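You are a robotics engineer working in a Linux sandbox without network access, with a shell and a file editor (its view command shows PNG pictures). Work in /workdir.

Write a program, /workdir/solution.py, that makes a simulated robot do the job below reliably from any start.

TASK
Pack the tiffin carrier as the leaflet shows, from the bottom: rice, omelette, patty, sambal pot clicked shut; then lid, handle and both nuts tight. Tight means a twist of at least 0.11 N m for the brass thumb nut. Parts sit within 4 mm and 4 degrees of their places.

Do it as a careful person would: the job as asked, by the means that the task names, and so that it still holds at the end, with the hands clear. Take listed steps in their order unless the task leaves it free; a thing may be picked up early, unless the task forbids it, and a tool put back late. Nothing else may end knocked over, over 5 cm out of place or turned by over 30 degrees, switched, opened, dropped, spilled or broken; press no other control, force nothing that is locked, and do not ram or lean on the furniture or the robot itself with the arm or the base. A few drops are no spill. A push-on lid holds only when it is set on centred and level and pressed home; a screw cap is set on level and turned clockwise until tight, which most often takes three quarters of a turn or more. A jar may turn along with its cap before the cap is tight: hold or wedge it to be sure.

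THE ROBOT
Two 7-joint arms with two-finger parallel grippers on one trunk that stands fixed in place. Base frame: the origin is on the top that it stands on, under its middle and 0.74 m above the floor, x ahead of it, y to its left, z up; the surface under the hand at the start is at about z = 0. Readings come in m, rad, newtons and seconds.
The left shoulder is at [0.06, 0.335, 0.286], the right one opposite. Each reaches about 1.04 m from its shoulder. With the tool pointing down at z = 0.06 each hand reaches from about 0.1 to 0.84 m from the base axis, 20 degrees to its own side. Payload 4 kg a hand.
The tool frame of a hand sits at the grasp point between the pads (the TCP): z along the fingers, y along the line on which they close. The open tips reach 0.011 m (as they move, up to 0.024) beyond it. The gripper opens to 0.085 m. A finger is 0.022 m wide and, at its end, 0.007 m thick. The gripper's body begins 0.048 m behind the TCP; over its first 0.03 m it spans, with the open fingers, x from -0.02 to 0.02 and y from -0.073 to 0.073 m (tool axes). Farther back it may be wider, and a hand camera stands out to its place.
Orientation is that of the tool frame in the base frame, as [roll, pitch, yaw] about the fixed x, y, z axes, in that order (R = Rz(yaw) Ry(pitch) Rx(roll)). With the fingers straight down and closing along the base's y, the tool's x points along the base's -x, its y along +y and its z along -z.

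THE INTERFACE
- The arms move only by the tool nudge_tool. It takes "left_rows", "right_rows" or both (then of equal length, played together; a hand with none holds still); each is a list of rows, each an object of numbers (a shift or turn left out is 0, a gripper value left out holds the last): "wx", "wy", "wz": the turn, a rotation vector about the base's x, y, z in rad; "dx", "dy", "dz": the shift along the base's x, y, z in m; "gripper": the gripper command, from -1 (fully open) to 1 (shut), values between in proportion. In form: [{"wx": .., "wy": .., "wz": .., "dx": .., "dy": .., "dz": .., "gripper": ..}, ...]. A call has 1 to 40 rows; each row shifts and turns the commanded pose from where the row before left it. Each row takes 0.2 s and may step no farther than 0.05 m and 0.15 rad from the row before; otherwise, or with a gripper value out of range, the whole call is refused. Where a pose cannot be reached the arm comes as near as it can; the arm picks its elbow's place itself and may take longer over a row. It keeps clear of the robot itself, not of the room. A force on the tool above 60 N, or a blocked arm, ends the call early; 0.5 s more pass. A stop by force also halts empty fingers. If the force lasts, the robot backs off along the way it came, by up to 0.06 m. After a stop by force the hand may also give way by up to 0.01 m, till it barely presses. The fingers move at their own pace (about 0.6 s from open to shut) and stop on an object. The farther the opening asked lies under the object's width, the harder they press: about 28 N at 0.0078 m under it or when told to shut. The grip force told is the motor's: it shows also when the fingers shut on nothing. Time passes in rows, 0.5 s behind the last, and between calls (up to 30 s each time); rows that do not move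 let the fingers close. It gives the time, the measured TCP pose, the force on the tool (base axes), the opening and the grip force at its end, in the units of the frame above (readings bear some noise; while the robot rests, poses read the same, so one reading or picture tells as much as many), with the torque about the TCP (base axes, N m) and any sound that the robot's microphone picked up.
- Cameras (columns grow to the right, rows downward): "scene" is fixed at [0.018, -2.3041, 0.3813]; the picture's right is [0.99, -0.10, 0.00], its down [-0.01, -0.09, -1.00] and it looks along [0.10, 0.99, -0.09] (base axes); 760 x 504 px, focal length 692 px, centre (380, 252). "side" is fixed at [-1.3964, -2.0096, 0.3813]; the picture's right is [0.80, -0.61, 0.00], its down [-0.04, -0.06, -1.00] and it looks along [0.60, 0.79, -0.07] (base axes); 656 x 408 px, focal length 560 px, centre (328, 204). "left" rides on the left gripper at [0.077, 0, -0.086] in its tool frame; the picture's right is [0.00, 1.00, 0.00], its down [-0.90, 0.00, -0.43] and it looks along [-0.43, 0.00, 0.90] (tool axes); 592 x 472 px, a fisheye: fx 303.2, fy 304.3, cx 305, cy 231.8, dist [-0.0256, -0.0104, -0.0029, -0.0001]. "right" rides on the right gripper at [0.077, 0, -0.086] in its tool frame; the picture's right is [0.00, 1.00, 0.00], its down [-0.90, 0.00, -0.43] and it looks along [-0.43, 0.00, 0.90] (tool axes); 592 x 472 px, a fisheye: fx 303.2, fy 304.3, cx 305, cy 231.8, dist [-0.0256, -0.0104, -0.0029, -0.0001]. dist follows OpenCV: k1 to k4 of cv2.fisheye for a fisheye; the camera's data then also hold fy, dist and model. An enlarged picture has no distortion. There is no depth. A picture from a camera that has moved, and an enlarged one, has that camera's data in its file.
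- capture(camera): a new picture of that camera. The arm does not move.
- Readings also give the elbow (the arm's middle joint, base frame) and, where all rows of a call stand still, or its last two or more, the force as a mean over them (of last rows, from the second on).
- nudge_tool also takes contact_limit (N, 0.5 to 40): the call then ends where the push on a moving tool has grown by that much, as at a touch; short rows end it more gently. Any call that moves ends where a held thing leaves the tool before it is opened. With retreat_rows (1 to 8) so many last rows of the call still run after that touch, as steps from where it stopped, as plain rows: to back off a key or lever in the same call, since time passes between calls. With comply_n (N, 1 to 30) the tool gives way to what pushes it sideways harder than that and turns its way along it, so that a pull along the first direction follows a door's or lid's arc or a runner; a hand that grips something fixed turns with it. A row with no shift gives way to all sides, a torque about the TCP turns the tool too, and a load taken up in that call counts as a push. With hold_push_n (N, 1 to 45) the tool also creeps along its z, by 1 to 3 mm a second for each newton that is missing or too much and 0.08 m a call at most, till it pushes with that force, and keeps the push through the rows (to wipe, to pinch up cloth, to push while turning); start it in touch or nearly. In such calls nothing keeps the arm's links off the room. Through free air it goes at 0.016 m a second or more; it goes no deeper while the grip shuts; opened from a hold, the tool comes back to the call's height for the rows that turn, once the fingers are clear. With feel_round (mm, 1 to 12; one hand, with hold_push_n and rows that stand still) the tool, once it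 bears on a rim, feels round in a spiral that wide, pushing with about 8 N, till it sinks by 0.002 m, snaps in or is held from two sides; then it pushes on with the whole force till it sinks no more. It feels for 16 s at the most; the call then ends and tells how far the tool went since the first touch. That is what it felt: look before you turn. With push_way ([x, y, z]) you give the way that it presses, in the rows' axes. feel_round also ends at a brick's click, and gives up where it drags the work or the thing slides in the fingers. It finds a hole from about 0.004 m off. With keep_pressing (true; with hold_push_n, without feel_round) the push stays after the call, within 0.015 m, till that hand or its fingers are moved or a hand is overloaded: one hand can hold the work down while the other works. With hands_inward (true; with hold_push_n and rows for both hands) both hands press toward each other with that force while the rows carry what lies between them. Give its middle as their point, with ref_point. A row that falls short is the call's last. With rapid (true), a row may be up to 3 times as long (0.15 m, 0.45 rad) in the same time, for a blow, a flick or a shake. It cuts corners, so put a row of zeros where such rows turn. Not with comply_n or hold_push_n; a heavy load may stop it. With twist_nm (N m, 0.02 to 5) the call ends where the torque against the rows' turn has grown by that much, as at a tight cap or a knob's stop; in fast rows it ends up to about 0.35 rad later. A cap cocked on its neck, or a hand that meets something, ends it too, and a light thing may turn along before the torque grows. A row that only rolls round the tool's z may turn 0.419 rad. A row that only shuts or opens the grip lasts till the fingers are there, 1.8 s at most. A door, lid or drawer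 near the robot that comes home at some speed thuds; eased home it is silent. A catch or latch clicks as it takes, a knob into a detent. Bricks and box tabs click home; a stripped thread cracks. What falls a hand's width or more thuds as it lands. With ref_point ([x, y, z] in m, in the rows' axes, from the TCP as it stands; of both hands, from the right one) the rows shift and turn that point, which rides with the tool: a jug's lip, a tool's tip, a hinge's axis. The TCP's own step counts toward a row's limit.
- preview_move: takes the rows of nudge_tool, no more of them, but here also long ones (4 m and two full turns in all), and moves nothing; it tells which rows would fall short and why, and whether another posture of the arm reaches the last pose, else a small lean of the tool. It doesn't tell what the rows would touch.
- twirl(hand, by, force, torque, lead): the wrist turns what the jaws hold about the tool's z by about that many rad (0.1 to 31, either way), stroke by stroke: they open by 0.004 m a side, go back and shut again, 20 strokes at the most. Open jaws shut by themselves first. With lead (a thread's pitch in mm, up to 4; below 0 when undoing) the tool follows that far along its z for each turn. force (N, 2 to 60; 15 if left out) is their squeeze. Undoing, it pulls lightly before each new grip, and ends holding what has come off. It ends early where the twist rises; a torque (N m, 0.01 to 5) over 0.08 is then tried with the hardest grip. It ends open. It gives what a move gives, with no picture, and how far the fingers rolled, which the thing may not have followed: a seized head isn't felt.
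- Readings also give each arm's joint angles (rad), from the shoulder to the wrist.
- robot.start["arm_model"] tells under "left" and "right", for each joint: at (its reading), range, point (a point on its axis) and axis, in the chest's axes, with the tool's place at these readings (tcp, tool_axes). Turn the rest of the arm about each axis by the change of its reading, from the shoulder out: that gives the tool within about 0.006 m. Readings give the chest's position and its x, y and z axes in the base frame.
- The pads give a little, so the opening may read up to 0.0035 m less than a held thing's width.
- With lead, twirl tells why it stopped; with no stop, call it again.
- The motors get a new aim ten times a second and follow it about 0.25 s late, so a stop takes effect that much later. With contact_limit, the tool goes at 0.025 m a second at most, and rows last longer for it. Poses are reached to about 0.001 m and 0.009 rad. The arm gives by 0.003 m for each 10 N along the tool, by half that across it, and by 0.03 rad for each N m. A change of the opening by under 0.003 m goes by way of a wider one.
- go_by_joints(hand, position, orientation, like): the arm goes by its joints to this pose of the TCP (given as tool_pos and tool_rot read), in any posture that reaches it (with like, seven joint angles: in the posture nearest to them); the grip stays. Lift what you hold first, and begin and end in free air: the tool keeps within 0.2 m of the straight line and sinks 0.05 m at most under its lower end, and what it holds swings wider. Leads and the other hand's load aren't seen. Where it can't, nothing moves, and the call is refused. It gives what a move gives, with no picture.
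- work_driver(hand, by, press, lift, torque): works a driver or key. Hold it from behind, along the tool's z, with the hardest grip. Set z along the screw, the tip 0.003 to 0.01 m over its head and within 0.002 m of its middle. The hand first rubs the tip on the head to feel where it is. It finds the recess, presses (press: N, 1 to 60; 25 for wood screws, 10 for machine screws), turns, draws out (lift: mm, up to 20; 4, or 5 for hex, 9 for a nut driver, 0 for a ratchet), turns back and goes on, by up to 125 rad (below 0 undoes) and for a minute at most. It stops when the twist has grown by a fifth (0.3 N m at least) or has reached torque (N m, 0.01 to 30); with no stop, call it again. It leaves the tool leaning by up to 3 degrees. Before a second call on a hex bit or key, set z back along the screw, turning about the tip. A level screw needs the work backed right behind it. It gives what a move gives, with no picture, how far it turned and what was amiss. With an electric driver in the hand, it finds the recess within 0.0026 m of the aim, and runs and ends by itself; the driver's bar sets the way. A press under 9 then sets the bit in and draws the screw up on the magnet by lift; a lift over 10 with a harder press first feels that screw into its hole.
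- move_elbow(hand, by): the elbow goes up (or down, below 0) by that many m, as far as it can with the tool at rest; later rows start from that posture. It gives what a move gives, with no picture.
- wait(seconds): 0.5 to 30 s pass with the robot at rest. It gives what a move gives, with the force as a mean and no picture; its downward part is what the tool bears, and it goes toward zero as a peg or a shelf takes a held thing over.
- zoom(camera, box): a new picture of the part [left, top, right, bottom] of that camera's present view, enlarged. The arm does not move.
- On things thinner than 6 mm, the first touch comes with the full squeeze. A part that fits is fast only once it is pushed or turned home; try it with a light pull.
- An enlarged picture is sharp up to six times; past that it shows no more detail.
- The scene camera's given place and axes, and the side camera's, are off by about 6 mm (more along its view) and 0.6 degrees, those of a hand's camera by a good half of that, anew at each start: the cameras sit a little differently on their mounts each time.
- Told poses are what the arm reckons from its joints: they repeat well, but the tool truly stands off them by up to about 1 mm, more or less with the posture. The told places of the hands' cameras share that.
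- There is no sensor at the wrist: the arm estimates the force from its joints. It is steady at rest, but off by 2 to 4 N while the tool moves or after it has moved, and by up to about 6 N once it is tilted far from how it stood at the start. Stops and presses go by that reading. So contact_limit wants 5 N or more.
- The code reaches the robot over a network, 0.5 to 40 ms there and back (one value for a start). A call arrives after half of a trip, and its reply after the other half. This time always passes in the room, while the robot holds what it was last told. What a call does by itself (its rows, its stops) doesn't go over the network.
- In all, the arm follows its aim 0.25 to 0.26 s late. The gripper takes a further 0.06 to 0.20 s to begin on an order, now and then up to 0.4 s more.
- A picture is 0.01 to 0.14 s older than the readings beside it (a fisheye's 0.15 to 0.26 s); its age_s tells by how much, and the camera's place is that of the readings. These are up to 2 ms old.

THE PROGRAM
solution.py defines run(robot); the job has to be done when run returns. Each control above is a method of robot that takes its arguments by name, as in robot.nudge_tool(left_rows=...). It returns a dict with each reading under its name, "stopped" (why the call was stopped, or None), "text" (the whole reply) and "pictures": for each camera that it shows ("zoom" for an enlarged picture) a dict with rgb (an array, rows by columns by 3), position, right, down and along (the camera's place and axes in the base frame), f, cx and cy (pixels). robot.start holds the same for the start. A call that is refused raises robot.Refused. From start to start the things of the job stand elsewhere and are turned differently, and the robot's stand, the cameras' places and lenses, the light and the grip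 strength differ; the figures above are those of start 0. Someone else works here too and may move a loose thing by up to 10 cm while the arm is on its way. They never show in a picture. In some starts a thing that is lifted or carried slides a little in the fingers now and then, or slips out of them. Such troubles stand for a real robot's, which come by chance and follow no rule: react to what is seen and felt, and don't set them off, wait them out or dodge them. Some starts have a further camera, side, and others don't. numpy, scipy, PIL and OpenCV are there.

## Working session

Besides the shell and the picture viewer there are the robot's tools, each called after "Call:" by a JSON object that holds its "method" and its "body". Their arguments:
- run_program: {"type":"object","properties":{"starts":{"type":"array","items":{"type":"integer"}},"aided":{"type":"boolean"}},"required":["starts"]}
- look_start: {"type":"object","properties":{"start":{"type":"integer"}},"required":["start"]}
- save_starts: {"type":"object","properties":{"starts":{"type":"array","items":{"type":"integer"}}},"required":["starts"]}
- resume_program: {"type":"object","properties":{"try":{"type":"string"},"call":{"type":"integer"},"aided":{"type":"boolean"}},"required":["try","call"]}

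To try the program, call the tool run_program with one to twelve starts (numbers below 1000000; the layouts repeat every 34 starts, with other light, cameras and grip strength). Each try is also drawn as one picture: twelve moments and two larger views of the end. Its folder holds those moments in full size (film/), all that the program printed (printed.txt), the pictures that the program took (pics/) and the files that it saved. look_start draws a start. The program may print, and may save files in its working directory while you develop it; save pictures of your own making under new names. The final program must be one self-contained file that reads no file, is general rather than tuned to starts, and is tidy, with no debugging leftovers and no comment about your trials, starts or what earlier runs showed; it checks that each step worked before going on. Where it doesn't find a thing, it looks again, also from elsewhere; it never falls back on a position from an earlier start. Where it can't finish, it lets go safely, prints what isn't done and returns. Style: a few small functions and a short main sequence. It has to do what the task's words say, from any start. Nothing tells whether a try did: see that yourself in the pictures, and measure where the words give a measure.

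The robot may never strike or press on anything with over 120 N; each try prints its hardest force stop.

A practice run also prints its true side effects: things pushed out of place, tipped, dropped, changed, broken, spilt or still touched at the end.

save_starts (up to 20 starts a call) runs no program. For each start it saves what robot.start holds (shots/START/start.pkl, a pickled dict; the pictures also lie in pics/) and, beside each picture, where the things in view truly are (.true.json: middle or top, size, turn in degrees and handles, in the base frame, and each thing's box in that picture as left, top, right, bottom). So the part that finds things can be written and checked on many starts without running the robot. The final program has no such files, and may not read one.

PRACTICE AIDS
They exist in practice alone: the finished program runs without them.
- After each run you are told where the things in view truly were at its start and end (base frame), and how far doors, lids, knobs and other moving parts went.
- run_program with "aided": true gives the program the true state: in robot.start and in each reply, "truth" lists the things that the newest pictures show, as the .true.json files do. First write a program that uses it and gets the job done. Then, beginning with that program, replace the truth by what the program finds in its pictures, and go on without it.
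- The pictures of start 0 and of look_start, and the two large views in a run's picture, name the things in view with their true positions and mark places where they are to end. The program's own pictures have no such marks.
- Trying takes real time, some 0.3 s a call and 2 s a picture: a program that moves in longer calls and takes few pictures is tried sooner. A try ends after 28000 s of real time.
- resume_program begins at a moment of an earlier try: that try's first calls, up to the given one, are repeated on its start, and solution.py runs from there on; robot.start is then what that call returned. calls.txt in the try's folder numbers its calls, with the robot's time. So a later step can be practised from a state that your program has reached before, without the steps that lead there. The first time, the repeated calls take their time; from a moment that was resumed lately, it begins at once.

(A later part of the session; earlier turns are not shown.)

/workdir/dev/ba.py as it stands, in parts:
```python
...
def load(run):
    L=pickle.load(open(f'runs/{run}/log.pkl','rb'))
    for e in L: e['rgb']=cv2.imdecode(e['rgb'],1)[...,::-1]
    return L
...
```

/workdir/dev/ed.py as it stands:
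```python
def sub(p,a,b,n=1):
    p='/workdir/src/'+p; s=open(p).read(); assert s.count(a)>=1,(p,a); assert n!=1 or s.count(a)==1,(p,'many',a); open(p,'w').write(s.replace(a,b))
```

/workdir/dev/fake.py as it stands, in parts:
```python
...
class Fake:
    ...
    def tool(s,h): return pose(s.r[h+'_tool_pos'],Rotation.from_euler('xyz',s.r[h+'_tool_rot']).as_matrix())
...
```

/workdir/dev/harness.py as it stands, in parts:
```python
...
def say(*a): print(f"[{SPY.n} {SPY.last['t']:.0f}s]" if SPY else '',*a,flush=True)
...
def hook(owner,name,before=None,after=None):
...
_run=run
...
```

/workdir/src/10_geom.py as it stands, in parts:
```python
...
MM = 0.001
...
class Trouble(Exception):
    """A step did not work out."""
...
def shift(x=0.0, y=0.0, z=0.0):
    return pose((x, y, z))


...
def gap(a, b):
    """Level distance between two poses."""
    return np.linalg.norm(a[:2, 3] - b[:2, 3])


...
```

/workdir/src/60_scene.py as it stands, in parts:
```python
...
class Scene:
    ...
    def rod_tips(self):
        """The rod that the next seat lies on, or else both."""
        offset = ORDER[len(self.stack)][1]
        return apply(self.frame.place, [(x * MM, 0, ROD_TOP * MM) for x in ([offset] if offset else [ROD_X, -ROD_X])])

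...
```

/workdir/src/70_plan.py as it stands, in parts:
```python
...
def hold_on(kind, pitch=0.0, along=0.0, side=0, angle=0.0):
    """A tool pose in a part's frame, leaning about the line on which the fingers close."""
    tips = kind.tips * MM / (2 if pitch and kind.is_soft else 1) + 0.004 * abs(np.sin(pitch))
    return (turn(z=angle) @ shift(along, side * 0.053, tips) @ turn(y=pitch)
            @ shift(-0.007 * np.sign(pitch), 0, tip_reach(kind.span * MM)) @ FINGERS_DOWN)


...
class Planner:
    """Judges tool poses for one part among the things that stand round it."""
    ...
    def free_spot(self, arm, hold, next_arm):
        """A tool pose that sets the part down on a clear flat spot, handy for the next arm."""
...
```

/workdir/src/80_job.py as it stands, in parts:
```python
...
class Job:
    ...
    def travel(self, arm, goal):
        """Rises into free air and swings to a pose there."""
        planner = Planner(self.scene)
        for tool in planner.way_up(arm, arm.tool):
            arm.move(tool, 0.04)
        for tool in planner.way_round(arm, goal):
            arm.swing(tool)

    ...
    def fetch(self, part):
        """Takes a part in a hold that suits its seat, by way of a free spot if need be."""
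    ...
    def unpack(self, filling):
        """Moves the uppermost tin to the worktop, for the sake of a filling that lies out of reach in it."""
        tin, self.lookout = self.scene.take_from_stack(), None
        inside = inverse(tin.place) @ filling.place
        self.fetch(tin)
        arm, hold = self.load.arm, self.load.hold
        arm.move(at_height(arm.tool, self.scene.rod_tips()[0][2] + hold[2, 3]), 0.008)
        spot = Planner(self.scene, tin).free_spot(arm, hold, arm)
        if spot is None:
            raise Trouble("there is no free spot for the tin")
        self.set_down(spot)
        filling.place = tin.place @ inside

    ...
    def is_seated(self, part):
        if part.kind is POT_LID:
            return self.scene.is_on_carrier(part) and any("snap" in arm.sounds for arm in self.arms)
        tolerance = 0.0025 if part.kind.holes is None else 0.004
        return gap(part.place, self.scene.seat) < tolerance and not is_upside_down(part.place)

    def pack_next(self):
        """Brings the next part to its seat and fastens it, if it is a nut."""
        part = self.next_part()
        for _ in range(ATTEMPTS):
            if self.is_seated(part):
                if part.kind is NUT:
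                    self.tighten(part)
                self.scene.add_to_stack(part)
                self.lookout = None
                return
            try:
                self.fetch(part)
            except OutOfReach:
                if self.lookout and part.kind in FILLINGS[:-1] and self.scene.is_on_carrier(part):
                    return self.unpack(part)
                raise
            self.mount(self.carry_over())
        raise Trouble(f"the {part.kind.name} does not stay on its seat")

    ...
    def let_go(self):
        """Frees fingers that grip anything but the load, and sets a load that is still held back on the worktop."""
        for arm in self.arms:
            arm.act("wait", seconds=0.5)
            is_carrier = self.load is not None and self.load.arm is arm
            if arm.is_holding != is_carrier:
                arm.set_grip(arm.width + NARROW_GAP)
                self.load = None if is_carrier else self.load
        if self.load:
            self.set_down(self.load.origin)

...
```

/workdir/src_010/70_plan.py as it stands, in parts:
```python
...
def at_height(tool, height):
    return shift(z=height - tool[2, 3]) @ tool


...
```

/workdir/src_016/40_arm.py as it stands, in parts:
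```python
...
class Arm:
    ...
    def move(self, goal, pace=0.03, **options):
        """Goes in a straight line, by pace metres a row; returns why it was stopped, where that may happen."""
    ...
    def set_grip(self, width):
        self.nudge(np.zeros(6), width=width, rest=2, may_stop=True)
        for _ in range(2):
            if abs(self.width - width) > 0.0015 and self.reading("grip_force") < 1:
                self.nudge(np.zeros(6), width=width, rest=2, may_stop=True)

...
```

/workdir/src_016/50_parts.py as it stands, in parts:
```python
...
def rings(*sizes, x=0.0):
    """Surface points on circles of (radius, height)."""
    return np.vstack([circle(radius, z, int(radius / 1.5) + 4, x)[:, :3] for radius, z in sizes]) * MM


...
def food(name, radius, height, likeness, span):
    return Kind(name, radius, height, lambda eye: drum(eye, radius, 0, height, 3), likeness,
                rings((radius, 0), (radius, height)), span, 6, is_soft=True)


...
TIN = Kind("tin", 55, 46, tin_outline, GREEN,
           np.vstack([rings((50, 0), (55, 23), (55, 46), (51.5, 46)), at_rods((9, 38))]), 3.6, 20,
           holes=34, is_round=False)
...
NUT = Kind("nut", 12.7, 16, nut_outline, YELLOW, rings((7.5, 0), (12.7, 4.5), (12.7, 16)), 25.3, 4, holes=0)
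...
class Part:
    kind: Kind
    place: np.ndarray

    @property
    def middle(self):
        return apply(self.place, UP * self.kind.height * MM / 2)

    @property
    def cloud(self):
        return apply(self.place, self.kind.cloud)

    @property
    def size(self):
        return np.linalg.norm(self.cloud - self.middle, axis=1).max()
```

```bash
cd /workdir && python - <<'E'
exec(open('dev/ed.py').read())
sub('50_parts.py','''rings((radius, 0), (radius, height)), span, 6, is_soft=True)''','''rings((radius, 0), (radius, height)), span, 3, is_soft=True)''')
sub('70_plan.py','''    tips = kind.tips * MM / (2 if pitch and kind.is_soft else 1) + 0.004 * abs(np.sin(pitch))''','''    tips = kind.tips * MM + 0.004 * abs(np.sin(pitch))''')
sub('50_parts.py','''    place: np.ndarray

    @property
    def middle''','''    place: np.ndarray
    has_fallen: bool = False

    @property
    def middle''')
sub('80_job.py','''                self.load = None if is_carrier else self.load
''','''                if is_carrier:
                    self.load.part.has_fallen, self.load = True, None
''')
sub('80_job.py','''        """Brings the next part to its seat and fastens it, if it is a nut."""''','''        """Sets the next part on its seat, anew if it has fallen there, and tightens it if it is a nut."""''')
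sub('80_job.py','''            if self.is_seated(part):''','''            if self.is_seated(part) and not part.has_fallen:''')
sub('80_job.py','''            try:
                self.fetch(part)
''','''            part.has_fallen = False
            try:
                self.fetch(part)
''')
sub('80_job.py','''        arm.move(at_height(arm.tool, self.scene.rod_tips()[0][2] + hold[2, 3]), 0.008)
''','')
sub('80_job.py','''        arm, hold = self.load.arm, self.load.hold
        spot = Planner(self.scene, tin).free_spot(arm, hold, arm)
''','''        spot = Planner(self.scene, tin).free_spot(self.load.arm, self.load.hold, self.load.arm)
''')
sub('80_job.py','''            arm.move(tool, 0.04)''','''            arm.move(tool, 0.03)''')
sub('80_job.py','''            arm.move(tool, 0.03)''','''            arm.move(tool)''')
E
cat > dev/ex15.py <<'E'
DROPPED=set(); RNG=None; JOB=None
def _drop(arm,kind,goal):
    job=JOB; stage=len(job.scene.stack)
    if stage in DROPPED or gap(goal,job.scene.frame.place)>.08: return
    DROPPED.add(stage)
    if RNG.random()>{TIN:.35,NUT:.5}.get(kind,.8): return
    if kind.is_soft:
        a=RNG.uniform(0,7); r=RNG.choice([0,.017]); arm.move(at_height(arm.tool,.28),.01); arm.move(shift(r*np.cos(a),r*np.sin(a))@arm.tool)
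    arm.set_grip(arm.width+.012)
    say('DROP',kind.name,'u 1',arm.tool[:3,3]*1e3)
    raise Trouble('dropped on purpose')
hook(None,'lower',before=_drop)
hook(Job,'unpack',before=lambda s,f:say('UNPACK'))
def main(robot):
    global RNG,JOB
    RNG=np.random.default_rng(int(abs(robot.start['left_tool_pos'][0])*1e6+robot.start['pictures']['left']['rgb'].sum())%2**31)
    _run(robot)
def _j(r,s,*a):
    global JOB; JOB=s
hook(Job,'calibrate',after=_j)
E
dev/build.sh dev/ex15.py; cat dev/fake.py | head -30
```

```text
1710 solution.py
"""kinematic fake robot with perfect perception: smoke test of the control flow"""
import sys,pickle; sys.path.insert(0,'dev')
exec(open('dev/geo2.py').read())
N={'enamel tin':TIN,'enamel lid':LID,'spring onion omelette':OMELETTE,'brass thumb nut':NUT,'potato patty':PATTY,'sambal pot':POT,'rice mound':RICE,'sambal pot lid':POT_LID,'tiffin frame':FRAME,'carrying handle':HANDLE}
class Fake:
    Refused=RuntimeError
    def __init__(s,n):
        s.start=pickle.load(open(f'shots/{n}/start.pkl','rb')); s.r={k:v for k,v in s.start.items() if k!='pictures'}; s.r['stopped']=None; s.calls=0; s.span=0
    def tool(s,h): return pose(s.r[h+'_tool_pos'],Rotation.from_euler('xyz',s.r[h+'_tool_rot']).as_matrix())
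    def put(s,h,T): s.r[h+'_tool_pos']=T[:3,3].tolist(); s.r[h+'_tool_rot']=Rotation.from_matrix(T[:3,:3]).as_euler('xyz').tolist()
    def out(s,**k): s.calls+=1; return dict(s.r,**k)
    def nudge_tool(s,left_rows=None,right_rows=None,**k):
        h='left' if left_rows else 'right'; T=s.tool(h); rows=left_rows or right_rows; assert len(rows)<=40
        for r in rows:
            d=np.array([r.get(a,0) for a in('dx','dy','dz','wx','wy','wz')]); assert np.linalg.norm(d[:3])<=.05 and np.linalg.norm(d[3:])<=.15,d
            T=pose(T[:3,3]+d[:3],(turn(*d[3:])@T)[:3,:3])
            if 'gripper' in r: w=(1-r['gripper'])/2*OPEN; s.r[h+'_width']=max(w,s.span); s.r[h+'_grip_force']=min(28,max(0,(s.span-w)*2000))
        s.put(h,T); return s.out(**({'heard':'snap'} if 'hold_push_n' in k else {}))
    def go_by_joints(s,hand,position,orientation,like): s.r[hand+'_tool_pos']=position; s.r[hand+'_tool_rot']=orientation; s.r[hand+'_joint angles']=like; return s.out()
    def wait(s,seconds): return s.out()
    def twirl(s,hand,**k): s.put(hand,shift(z=-.006)@s.tool(hand)); return s.out(stopped='the twist at the wrist rose to the torque asked for',text='tight')
    def capture(s,camera): return {'pictures':{camera:s.start['pictures'][camera]}}
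    def zoom(s,camera,box): return {'pictures':{'zoom':s.start['pictures'][camera]}}
for n in map(int,sys.argv[1:]):
    rb=Fake(n); T,B=truth_of(n)
    Arm.calibrate=lambda s:None; find_board=lambda v:B
    def find(s,kinds,views):
        return [Part(N[t['name']],s.resting(N[t['name']],np.array(t['centre']),np.radians(t['yaw']))[0]) for t in T if t['name'] in N]
    Scene.find=find; fit=lambda v,o,g,*a:(g,1); search=lambda v,o,g,*a,**k:(g[2 if len(g) in (5,10,15,20) else 0],1 if g[0][2,2]>.93 else .2)
    find_leaflet=lambda v,b:[pose((*t['centre'][:2],0))@turn(z=np.radians(t['yaw']+90)) for t in T if 'leaflet' in t['name']][0]
```

Call:
{"method": "run_program", "body": {"starts": [2,13,25,30], "aided": true}}

```text
start 2: the program ran to its end; ended at 1271 s after 713 calls; force stops 0; side effects: none; picture: runs/020_start2/film.png
truly, at the start (base frame, m): tiffin frame middle [0.353, 0.087, 0.119], turned 86.0 degrees; enamel tin middle [0.192, 0.321, 0.031], turned -102.0 degrees; enamel tin middle [0.4, 0.322, 0.031], turned -72.0 degrees; enamel tin middle [0.148, -0.042, 0.028], turned -157.0 degrees; enamel tin middle [0.413, -0.088, 0.031], turned -90.0 degrees; rice mound middle [0.195, 0.468, 0.024], turned 102.0 degrees; spring onion omelette middle [0.22, 0.566, 0.016], turned 163.0 degrees; potato patty middle [0.332, -0.321, 0.019], turned -87.0 degrees; sambal pot middle [0.589, -0.272, 0.012], turned 39.0 degrees; enamel lid middle [0.46, 0.573, 0.018], turned 62.0 degrees; carrying handle middle [0.453, 0.112, 0.032], turned -90.0 degrees; sambal pot lid middle [0.361, -0.228, 0.014], turned -74.0 degrees; brass thumb nut middle [0.019, -0.169, 0.008], turned -74.0 degrees; brass thumb nut middle [0.451, -0.333, 0.016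], turned 31.0 degrees; beige prep board middle [0.338, 0.112, 0.004], turned -90.0 degrees; tiffin leaflet middle [0.631, 0.093, 0.133], turned -90.0 degrees
truly, at the end (base frame, m): tiffin frame middle [0.353, 0.087, 0.119], turned 86.0 degrees; enamel tin middle [0.353, 0.086, 0.036], turned -94.0 degrees; enamel tin middle [0.233, -0.037, 0.052], turned 17.0 degrees; enamel tin middle [0.13, -0.042, 0.027], turned -149.0 degrees; enamel tin middle [0.353, 0.087, 0.078], turned -94.0 degrees; rice mound middle [0.353, 0.087, 0.032], turned -143.0 degrees; spring onion omelette middle [0.25, -0.039, 0.032], turned 165.0 degrees; potato patty middle [0.332, -0.321, 0.019], turned -87.0 degrees; sambal pot middle [0.589, -0.272, 0.012], turned 39.0 degrees; enamel lid middle [0.46, 0.573, 0.018], turned 62.0 degrees; carrying handle middle [0.453, 0.112, 0.032], turned -90.0 degrees; sambal pot lid middle [0.361, -0.228, 0.014], turned -74.0 degrees; brass thumb nut middle [0.019, -0.169, 0.008], turned -74.0 degrees; brass thumb nut middle [0.451, -0.333, 0.016], turned 31.0 degrees; orange t-shirt middle [0.284, -0.742, 0.01], its own corners (two of the hem, then the upper outer ends) [[0.492, -0.909, 0.002], [0.489, -0.601, 0.014], [0.261, -0.627, 0.012], [0.259, -0.874, 0.004]], the middle of its top edge [0.083, -0.727, 0.013], 63% lying open
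real 2204 s, robot 1271 s, calls 713, cpu 173, seated 4 ['dropped on purpose', 'dropped on purpose', 'the tin is not where it was', 'the tin does not come to its seat']

start 13: the program ran to its end; ended at 1876 s after 1001 calls; force stops 0; side effects: none; picture: runs/020_start13/film.png
truly, at the start (base frame, m): tiffin frame middle [0.28, 0.066, 0.119], turned 97.0 degrees; enamel tin middle [0.2, 0.224, 0.031], turned 180.0 degrees; enamel tin middle [0.415, 0.246, 0.031], turned 9.0 degrees; enamel tin middle [0.184, -0.199, 0.031], turned -157.0 degrees; enamel tin middle [0.413, -0.188, 0.031], turned -90.0 degrees; rice mound middle [0.314, 0.51, 0.016], turned 156.0 degrees; spring onion omelette middle [0.259, 0.392, 0.017], turned -135.0 degrees; potato patty middle [0.156, -0.505, 0.011], turned 139.0 degrees; sambal pot middle [0.367, -0.511, 0.012], turned 159.0 degrees; enamel lid middle [0.614, 0.362, 0.012], turned -3.0 degrees; carrying handle middle [0.453, 0.012, 0.032], turned -90.0 degrees; sambal pot lid middle [0.297, -0.364, 0.014], turned -96.0 degrees; brass thumb nut middle [0.179, -0.323, 0.016], turned 91.0 degrees; brass thumb nut middle [0.621, -0.373, 0.008], turned 113.0 degrees; beige prep board middle [0.338, 0.012, 0.004], turned -90.0 degrees; tiffin leaflet middle [0.625, -0.026, 0.133], turned -92.0 degrees
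truly, at the end (base frame, m): tiffin frame middle [0.28, 0.066, 0.119], turned 97.0 degrees; enamel tin middle [0.28, 0.067, 0.036], turned -84.0 degrees; enamel tin middle [0.28, 0.067, 0.078], turned -84.0 degrees; enamel tin middle [0.28, 0.067, 0.12], turned -84.0 degrees; enamel tin middle [0.28, 0.066, 0.162], turned -83.0 degrees; rice mound middle [0.281, 0.067, 0.032], turned 102.0 degrees; spring onion omelette middle [0.281, 0.067, 0.067], turned -173.0 degrees; potato patty middle [0.28, 0.068, 0.111], turned -94.0 degrees; enamel lid middle [0.279, 0.066, 0.192], turned -106.0 degrees; carrying handle middle [0.28, 0.066, 0.228], turned -84.0 degrees; sambal pot lid middle [0.281, 0.067, 0.166], turned -25.0 degrees; brass thumb nut middle [0.273, 0.132, 0.225], turned -5.0 degrees; brass thumb nut middle [0.288, 0.001, 0.225], turned -128.0 degrees; orange t-shirt middle [0.284, -0.842, 0.01], its own corners (two of the hem, then the upper outer ends) [[0.492, -1.009, 0.002], [0.489, -0.701, 0.014], [0.261, -0.727, 0.012], [0.259, -0.974, 0.004]], the middle of its top edge [0.083, -0.827, 0.013], 63% lying open
real 3767 s, robot 1876 s, calls 1001, cpu 115, seated 13 ['stopped in row 4 (right hand): the held thing left ', 'dropped on purpose', 'dropped on purpose', 'dropped on purpose']

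start 25: the program ran to its end; ended at 1912 s after 1060 calls; force stops 0; side effects: none; picture: runs/020_start25/film.png
truly, at the start (base frame, m): tiffin frame middle [0.301, 0.166, 0.119], turned 7.0 degrees; enamel tin middle [0.183, 0.492, 0.031], turned 177.0 degrees; enamel tin middle [0.411, 0.459, 0.031], turned 171.0 degrees; enamel tin middle [0.138, -0.023, 0.027], turned 112.0 degrees; enamel tin middle [0.42, -0.016, 0.031], turned 171.0 degrees; rice mound middle [0.16, 0.267, 0.02], turned 154.0 degrees; spring onion omelette middle [0.206, 0.666, 0.016], turned -25.0 degrees; potato patty middle [0.158, -0.201, 0.015], turned -149.0 degrees; sambal pot middle [0.36, -0.251, 0.017], turned 16.0 degrees; enamel lid middle [0.452, 0.634, 0.02], turned -42.0 degrees; carrying handle middle [0.381, 0.075, 0.032], turned 1.0 degrees; sambal pot lid middle [0.567, -0.2, 0.006], turned 46.0 degrees; brass thumb nut middle [0.455, -0.172, 0.016], turned 106.0 degrees; brass thumb nut middle [0.393, -0.127, 0.016], turned 23.0 degrees; beige prep board middle [0.338, 0.212, 0.004], turned -90.0 degrees; tiffin leaflet middle [0.626, 0.214, 0.133], turned -92.0 degrees
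truly, at the end (base frame, m): tiffin frame middle [0.301, 0.166, 0.119], turned 7.0 degrees; enamel tin middle [0.301, 0.168, 0.036], turned 7.0 degrees; enamel tin middle [0.301, 0.167, 0.078], turned -173.0 degrees; enamel tin middle [0.302, 0.166, 0.12], turned 6.0 degrees; enamel tin middle [0.301, 0.166, 0.162], turned -172.0 degrees; rice mound middle [0.3, 0.167, 0.032], turned 56.0 degrees; spring onion omelette middle [0.302, 0.167, 0.067], turned -179.0 degrees; potato patty middle [0.301, 0.165, 0.111], turned 54.0 degrees; sambal pot middle [0.301, 0.164, 0.155], turned 122.0 degrees; enamel lid middle [0.452, 0.634, 0.02], turned -42.0 degrees; carrying handle middle [0.381, 0.075, 0.032], turned 1.0 degrees; sambal pot lid middle [0.301, 0.164, 0.167], turned 103.0 degrees; brass thumb nut middle [0.455, -0.172, 0.016], turned 106.0 degrees; orange t-shirt middle [0.284, -0.642, 0.01], its own corners (two of the hem, then the upper outer ends) [[0.492, -0.809, 0.002], [0.489, -0.501, 0.014], [0.261, -0.527, 0.012], [0.259, -0.774, 0.004]], the middle of its top edge [0.083, -0.627, 0.013], 63% lying open
real 3219 s, robot 1912 s, calls 1060, cpu 170, seated 8 ['stopped in row 9 (left hand): the held thing left t', 'dropped on purpose', 'stopped (left hand): the held thing left the tool; ', 'stopped in row 6 (left hand): the held thing left t']

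start 30: the program ran to its end; ended at 1151 s after 674 calls; force stops 0; side effects: none; picture: runs/020_start30/film.png
truly, at the start (base frame, m): tiffin frame middle [0.323, -0.088, 0.119], turned -90.0 degrees; enamel tin middle [0.258, 0.112, 0.031], turned -90.0 degrees; enamel tin middle [0.413, 0.112, 0.031], turned -90.0 degrees; enamel tin middle [0.258, -0.288, 0.031], turned -90.0 degrees; enamel tin middle [0.413, -0.288, 0.031], turned -90.0 degrees; rice mound middle [0.273, 0.237, 0.024], turned 163.0 degrees; spring onion omelette middle [0.251, 0.365, 0.016], turned -107.0 degrees; potato patty middle [0.109, -0.216, 0.011], turned 7.0 degrees; sambal pot middle [0.362, -0.471, 0.02], turned 115.0 degrees; enamel lid middle [0.491, 0.315, 0.02], turned -3.0 degrees; carrying handle middle [0.417, -0.115, 0.032], turned -89.0 degrees; sambal pot lid middle [0.264, -0.431, 0.014], turned -125.0 degrees; brass thumb nut middle [0.519, -0.357, 0.012], turned 87.0 degrees; brass thumb nut middle [0.472, -0.589, 0.008], turned -109.0 degrees; tiffin leaflet middle [0.633, -0.069, 0.133], turned -91.0 degrees; beige prep board middle [0.338, -0.088, 0.004], turned -90.0 degrees
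truly, at the end (base frame, m): tiffin frame middle [0.323, -0.087, 0.119], turned -89.0 degrees; enamel tin middle [0.323, -0.087, 0.036], turned -89.0 degrees; enamel tin middle [0.238, 0.113, 0.031], turned -179.0 degrees; enamel tin middle [0.324, -0.086, 0.078], turned 91.0 degrees; enamel tin middle [0.413, -0.288, 0.031], turned -90.0 degrees; rice mound middle [0.322, -0.086, 0.032], turned 123.0 degrees; spring onion omelette middle [0.24, 0.131, 0.021], turned -176.0 degrees; potato patty middle [0.109, -0.216, 0.011], turned 7.0 degrees; sambal pot middle [0.362, -0.471, 0.02], turned 115.0 degrees; enamel lid middle [0.491, 0.315, 0.02], turned -3.0 degrees; carrying handle middle [0.417, -0.115, 0.032], turned -89.0 degrees; sambal pot lid middle [0.264, -0.431, 0.014], turned -125.0 degrees; brass thumb nut middle [0.519, -0.357, 0.012], turned 87.0 degrees; brass thumb nut middle [0.472, -0.589, 0.008], turned -109.0 degrees
real 2054 s, robot 1151 s, calls 674, cpu 208, seated 4 ['dropped on purpose', 'the rice is not where it was', 'dropped on purpose', 'dropped on purpose']
```

```bash
cd /workdir; for s in 2 30; do echo "=== $s"; grep -vE " hold | rod |squeeze|survey|PACK (tin|rice|omelette)$" runs/020_start$s/out.txt | cut -c1-150 | tail -n 62; done
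```

```text
=== 2
[129 247s] DROP rice u 1 [353.9  86.8 280.8]
Trouble: dropped on purpose
[135 253s]   locate rice 0.75 at [354.78  85.89  17.01] tilt 0.2 | err [ 0.72 -0.1 ] foot 17 tilt 0 moved 1.3
[135 253s]  on carrier? True 0.47
[135 253s]  plan rice right lean 0 
[145 281s]   locate rice 0.77 at [354.48  86.04  16.95] tilt 0.2 | err [0.43 0.06] foot 17 tilt 0 moved 0.3
[160 298s]   locate tin 0.80 at [353.96  87.19  12.15] tilt 0.1 | err [-0.07  0.15] foot 13 tilt 0 dyaw -0.3 moved 0.2
[167 313s]   lower 1.1 F [-0.2, 0.0, -1.4] off [-0.08 -0.3 ] 
[171 316s]   locate rice 0.72 at [354.24  87.45  16.92] tilt 0.0 | err [0.24 0.46] foot 17 tilt 0 moved 0.7
[171 316s]  seated [  0.91  -0.54   8.95   0.05  -0.16 120.05]
[171 316s]  plan tin left lean 0 
[180 340s]   locate tin 0.80 at [400.28 322.59   7.55] tilt 0.3 | err [0.27 0.45] foot 8 tilt 0 dyaw -0.7 moved 1.0
[209 375s]   ! nudge_tool thud 
[209 375s] DROP tin u 1 [406.4  93.7 234.5]
Trouble: dropped on purpose
[217 384s]   locate tin 0.42 at [354.25  86.64  54.44] tilt 0.8 | err [ 0.3  -2.04] foot 46 tilt 7 dyaw 0.6 moved 0.8
[217 384s]  on carrier? True 0.42
[217 384s]  plan tin right lean 1 
[226 403s]   MISSING locate ['0.38'] [352.95  87.4   54.52]
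Trouble: the tin is not where it was
[263 461s]  plan tin left lean 5 
[273 491s]   locate tin 0.85 at [150.8  -42.03   4.88] tilt 6.4 | err [ 0.25 -0.  ] foot -4 tilt 6 dyaw 0.3 moved 1.1
[303 531s]   lower 40.3 F [1.0, -1.1, -0.8] off [1.06 0.37] stop
Trouble: the tin does not come to its seat
[305 533s]  set down [176.7 -85.   53.1]
[313 549s]   lower -0.2 F [-1.1, -2.0, 2.5] off [0.5 0. ] stop
[322 561s]   locate tin 0.76 at [353.8   87.01  54.76] tilt 0.5 | err [-0.33  0.19] foot 55 tilt 0 dyaw -0.4 moved 0.5
[322 561s]  on carrier? True 0.76
[322 561s]  seated [ 0.1  -0.5  46.78 -0.21  0.35 -0.53]
[322 561s]  plan omelette left lean 15 
[329 575s]   locate omelette 0.76 at [219.85 562.87   7.28] tilt 15.2 | err [-0.12 -0.94] foot -3 tilt 19 moved 1.0
[347 599s]   locate tin 0.78 at [353.89  86.74  54.84] tilt 0.3 | err [-0.15 -0.17] foot 55 tilt 0 dyaw -0.4 moved 0.3
[356 617s]   ! nudge_tool thud 
[356 617s] DROP omelette u 1 [352.4  87.5 278.9]
Trouble: dropped on purpose
[362 623s]   locate omelette 0.94 at [352.21  85.56  59.05] tilt 0.2 | err [ 0.19 -0.41] foot 59 tilt 0 moved 2.0
[362 623s]  on carrier? True 0.94
[362 623s]  plan omelette right lean 0 
[372 648s]   locate omelette 0.87 at [351.67  85.37  58.84] tilt 0.3 | err [-0.38 -0.62] foot 59 tilt 0 moved 0.6
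[372 648s] UNPACK
[372 648s]  plan tin left lean 1 
[381 674s]   locate tin 0.73 at [354.03  87.48  54.71] tilt 0.6 | err [-0.19  0.56] foot 55 tilt 0 dyaw -0.2 moved 0.7
[387 682s]  set down [226.55   5.08  52.47]
[394 701s]  plan tin right lean 0 
[403 728s]   locate tin 0.88 at [412.68 -88.33   7.39] tilt 0.1 | err [-0.3  -0.33] foot 8 tilt 0 dyaw 0.2 moved 1.7
[432 773s]   lower -1.4 F [-0.8, -0.6, 4.6] off [0.11 0.06] 
[436 777s]   locate tin 0.78 at [353.39  85.96  53.89] tilt 0.2 | err [ 0.4  -0.94] foot 55 tilt 0 dyaw 0.1 moved 0.9
[436 777s]  seated [  -0.23   -0.64   45.91   -0.27    0.23 -179.82]
[436 777s]  plan omelette right lean 0 
[441 790s]   locate omelette 0.42 at [246.68 -40.07  12.53] tilt 0.0 | err [-3.33 -0.07] foot 10 tilt 27 moved 11.8
[441 790s]  plan omelette right lean 0 
[446 801s]   locate omelette 0.54 at [244.9  -43.45  12.45] tilt 0.1 | err [-5.09 -4.44] foot 9 tilt 27 moved 3.8
Trouble: stopped in row 6 (right hand): the force on the tool changed by as much as was asked; the commanded pose now lies on the row's line, as far a
Trouble: the omelette is not to be seen
Trouble: the omelette is not to be seen
Trouble: the omelette is not to be seen
Trouble: the omelette is not to be seen
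Trouble: the omelette is not to be seen
Trouble: the omelette is not to be seen
Trouble: the omelette is not to be seen
Giving up: too many attempts
Not done: omelette, tin, patty, tin, sambal pot, pot lid, lid, handle, nut, nut
=== 30
[109 167s]   lower 0.1 F [-0.2, 1.0, 1.3] off [ 0.22 -0.77] stop
[113 171s]   locate tin 0.76 at [323.74 -87.25  12.37] tilt 0.1 | err [-0.29  0.71] foot 13 tilt 0 dyaw 0.0 moved 0.3
[113 171s]  seated [-1.08  0.04  4.44  0.    0.12 -0.2 ]
[113 171s]  plan rice left lean 11 relay
[118 183s]   locate rice 0.76 at [272.98 236.95   8.14] tilt 0.1 | err [-0.04 -0.03] foot 8 tilt 0 moved 1.0
[131 200s]  set down [119.24 -84.77  24.78]
[137 215s]   ! nudge_tool  stopped in row 3 (left hand): the held thing left the tool; the commanded pose is now the measured one
[139 217s]  plan rice left lean 0 
[144 228s]   MISSING locate ['0.06', '0.05', '0.31'] [128.88 -95.94  21.79]
Trouble: the rice is not where it was
[179 288s]  plan rice left lean 0 
[186 317s]   locate rice 0.77 at [115.07 -12.92  -0.06] tilt 0.2 | err [0.12 0.08] foot 0 tilt 0 moved 0.8
[204 340s]   locate tin 0.83 at [322.83 -87.44  13.02] tilt 0.3 | err [-1.05  0.55] foot 13 tilt 0 dyaw 0.1 moved 0.9
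[214 357s]   lower 1.7 F [1.2, 1.5, 1.0] off [-0.06 -0.36] 
[218 361s]   locate rice 0.69 at [322.79 -87.51  16.9 ] tilt 0.3 | err [-0.21  0.41] foot 17 tilt 0 moved 0.3
[218 361s]  seated [-1.14  0.08  8.97  0.04 -0.1  60.29]
[218 361s]  plan tin left lean 0 
[224 374s]   locate tin 0.89 at [413.   113.     7.79] tilt 0.3 | err [0.05 0.88] foot 8 tilt 0 dyaw -0.1 moved 0.2
[255 411s]   ! nudge_tool thud 
[255 411s] DROP tin u 1 [374.8 -76.2 238.1]
Trouble: dropped on purpose
[263 419s]   locate tin 0.83 at [321.18 -87.05  54.94] tilt 0.2 | err [-0.75  0.91] foot 55 tilt 0 dyaw 0.3 moved 2.2
[263 419s]  on carrier? True 0.83
[263 419s]  plan tin left lean 0 
[268 426s]   locate tin 0.75 at [321.5  -87.07  54.68] tilt 0.3 | err [-0.49  0.81] foot 55 tilt 0 dyaw 0.3 moved 0.3
[296 465s]   lower -0.9 F [0.4, 1.9, 0.9] off [-0.2  -0.31] stop
[300 469s]   locate tin 0.80 at [322.68 -85.97  54.54] tilt 0.1 | err [-0.36  0.98] foot 55 tilt 0 dyaw -0.0 moved 0.6
[300 469s]  seated [-0.56  0.77 46.61 -0.    0.1  -0.25]
[300 469s]  plan omelette left lean 15 relay
[306 481s]   locate omelette 0.87 at [251.16 362.11   9.07] tilt 20.3 | err [0.11 0.01] foot -4 tilt 19 moved 2.3
[320 500s]  set down [440.58 151.44  33.85]
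[326 515s]   lower 1.4 F [2.2, 1.5, 1.7] off [0.12 0.36] 
[328 518s]  plan omelette left lean 0 
[333 529s]   locate omelette 0.90 at [438.79 152.63   7.99] tilt 0.1 | err [-0.22  0.63] foot 8 tilt 0 moved 0.7
[348 549s]   locate tin 0.79 at [321.78 -86.4   54.68] tilt 0.4 | err [-1.09  0.54] foot 55 tilt 0 dyaw 0.0 moved 1.0
[357 567s]   ! nudge_tool thud 
[357 567s] DROP omelette u 1 [304.9 -85.7 280.4]
Trouble: dropped on purpose
[363 572s]   locate omelette 0.96 at [304.1  -85.15  59.07] tilt 0.2 | err [-0.91  0.82] foot 59 tilt 0 moved 17.7
[363 572s]  on carrier? True 0.96
[363 572s] UNPACK
[363 572s]  plan tin right lean 0 
[372 594s]   locate tin 0.81 at [322.49 -86.59  54.65] tilt 0.2 | err [-0.42  0.4 ] foot 55 tilt 0 dyaw -0.0 moved 0.7
[379 604s]  set down [228.35  60.13  52.47]
[385 622s]   lower -0.5 F [2.2, 0.3, 1.8] off [-0.15  1.47] stop
[387 625s]  plan tin right lean 0 
[393 637s]   locate tin 0.87 at [ 258.28 -287.5     7.52] tilt 0.2 | err [0.28 0.42] foot 8 tilt 0 dyaw -0.1 moved 0.6
[420 685s]   lower 0.5 F [1.3, -0.2, 1.7] off [0.22 0.4 ] stop
[424 689s]   locate tin 0.72 at [323.93 -85.98  54.52] tilt 0.2 | err [-0.14  0.02] foot 55 tilt 0 dyaw 0.2 moved 0.5
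[424 689s]  seated [  0.37  -0.85  46.59   0.37   0.14 179.91]
[424 689s]  plan omelette right lean 0 relay
[430 703s]   MISSING locate ['0.24'] [231.24 103.73  12.54]
Trouble: the omelette is not where it was
Trouble: the omelette is not to be seen
Trouble: the omelette is not to be seen
Trouble: the omelette is not to be seen
Trouble: the omelette is not to be seen
Trouble: the omelette is not to be seen
Trouble: the omelette is not to be seen
Trouble: the omelette is not to be seen
Giving up: too many attempts
Not done: omelette, tin, patty, tin, sambal pot, pot lid, lid, handle, nut, nut
```

```bash
cd /workdir && grep -vE " rod |squeeze|survey" runs/020_start25/out.txt | cut -c1-170 | grep -A70 "PACK pot lid" | head -90; grep -E "Trouble|DROP|UNPACK" runs/020_start13/out.txt | grep -v "on purpose" | cut -c1-120
```

```text
[839 1477s] PACK pot lid
[839 1477s]  plan pot lid right lean 0 
[848 1504s]   locate pot lid 0.81 at [ 567.49 -200.26    0.13] tilt 0.1 | err [ 0.5  -0.25] foot 0 tilt 0 moved 0.9
[858 1520s]   hold 0.87 [0.27 0.02 0.04 0.08 0.38 0.06] at [300.9  165.04 305.73] tilt 0.7 | err [-0.14 -0.01] foot 306 tilt 1 g 27.7
[861 1523s]   locate sambal pot 0.91 at [300.89 164.21 142.61] tilt 0.3 | err [-0.05 -0.76] foot 143 tilt 0 moved 1.6
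[863 1524s]   hold 0.87 [ 0.    0.01 -0.06  0.12  0.06  0.  ] at [300.88 165.78 254.87] tilt 1.0 | err [-0.16  0.69] foot 255 tilt 1 g 27.8
[869 1532s]   hold 0.87 [-0.04  0.03  0.13  0.11 -0.07  0.  ] at [301.11 163.64 172.7 ] tilt 0.5 | err [0.08 0.6 ] foot 173 tilt 0 g 27.4
[872 1535s] DROP pot lid u 1 [301.3 164.3 195.9]
Trouble: dropped on purpose
[880 1544s]   MISSING locate ['0.54', '0.55'] [301.05 164.19 171.2 ]
[880 1544s]  on carrier? False 0.55
[898 1572s] PACK pot lid
[898 1572s]  plan pot lid left lean 45 relay
[907 1601s]   MISSING locate ['0.38', '0.33'] [347.71 167.52  18.86]
Trouble: the pot lid is not where it was
[927 1636s] PACK pot lid
[927 1636s]  plan pot lid left lean 45 relay
[936 1665s]   MISSING locate ['0.34', '0.34'] [353.75 183.32  18.99]
Trouble: the pot lid is not where it was
[956 1700s] PACK pot lid
Trouble: there is no way to take hold of the pot lid
[976 1734s] PACK pot lid
Trouble: there is no way to take hold of the pot lid
[996 1767s] PACK pot lid
[996 1767s]  plan pot lid left lean 45 relay
[1005 1797s]   MISSING locate ['0.36', '0.35'] [350.97 165.31  19.19]
Trouble: the pot lid is not where it was
[1025 1832s] PACK pot lid
[1025 1832s]  plan pot lid left lean 45 relay
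[1034 1862s]   MISSING locate ['0.39', '0.35'] [346.08 166.23  18.98]
Trouble: the pot lid is not where it was
[1054 1896s] PACK pot lid
Trouble: there is no way to take hold of the pot lid
Giving up: too many attempts
Not done: pot lid, lid, handle, nut, nut
Trouble: stopped in row 4 (right hand): the held thing left the tool; the commanded pose is now the measured one
[130 247s] DROP rice u 1 [279.8  66.9 279. ]
[295 516s] DROP omelette u 1 [279.3  66.7 280.6]
[448 768s] DROP patty u 1 [280.3  67.6 279.8]
[534 896s] DROP tin u 1 [332.4  63.1 234.4]
[754 1229s] DROP handle u 1 [279.1  67.1 249.8]
```

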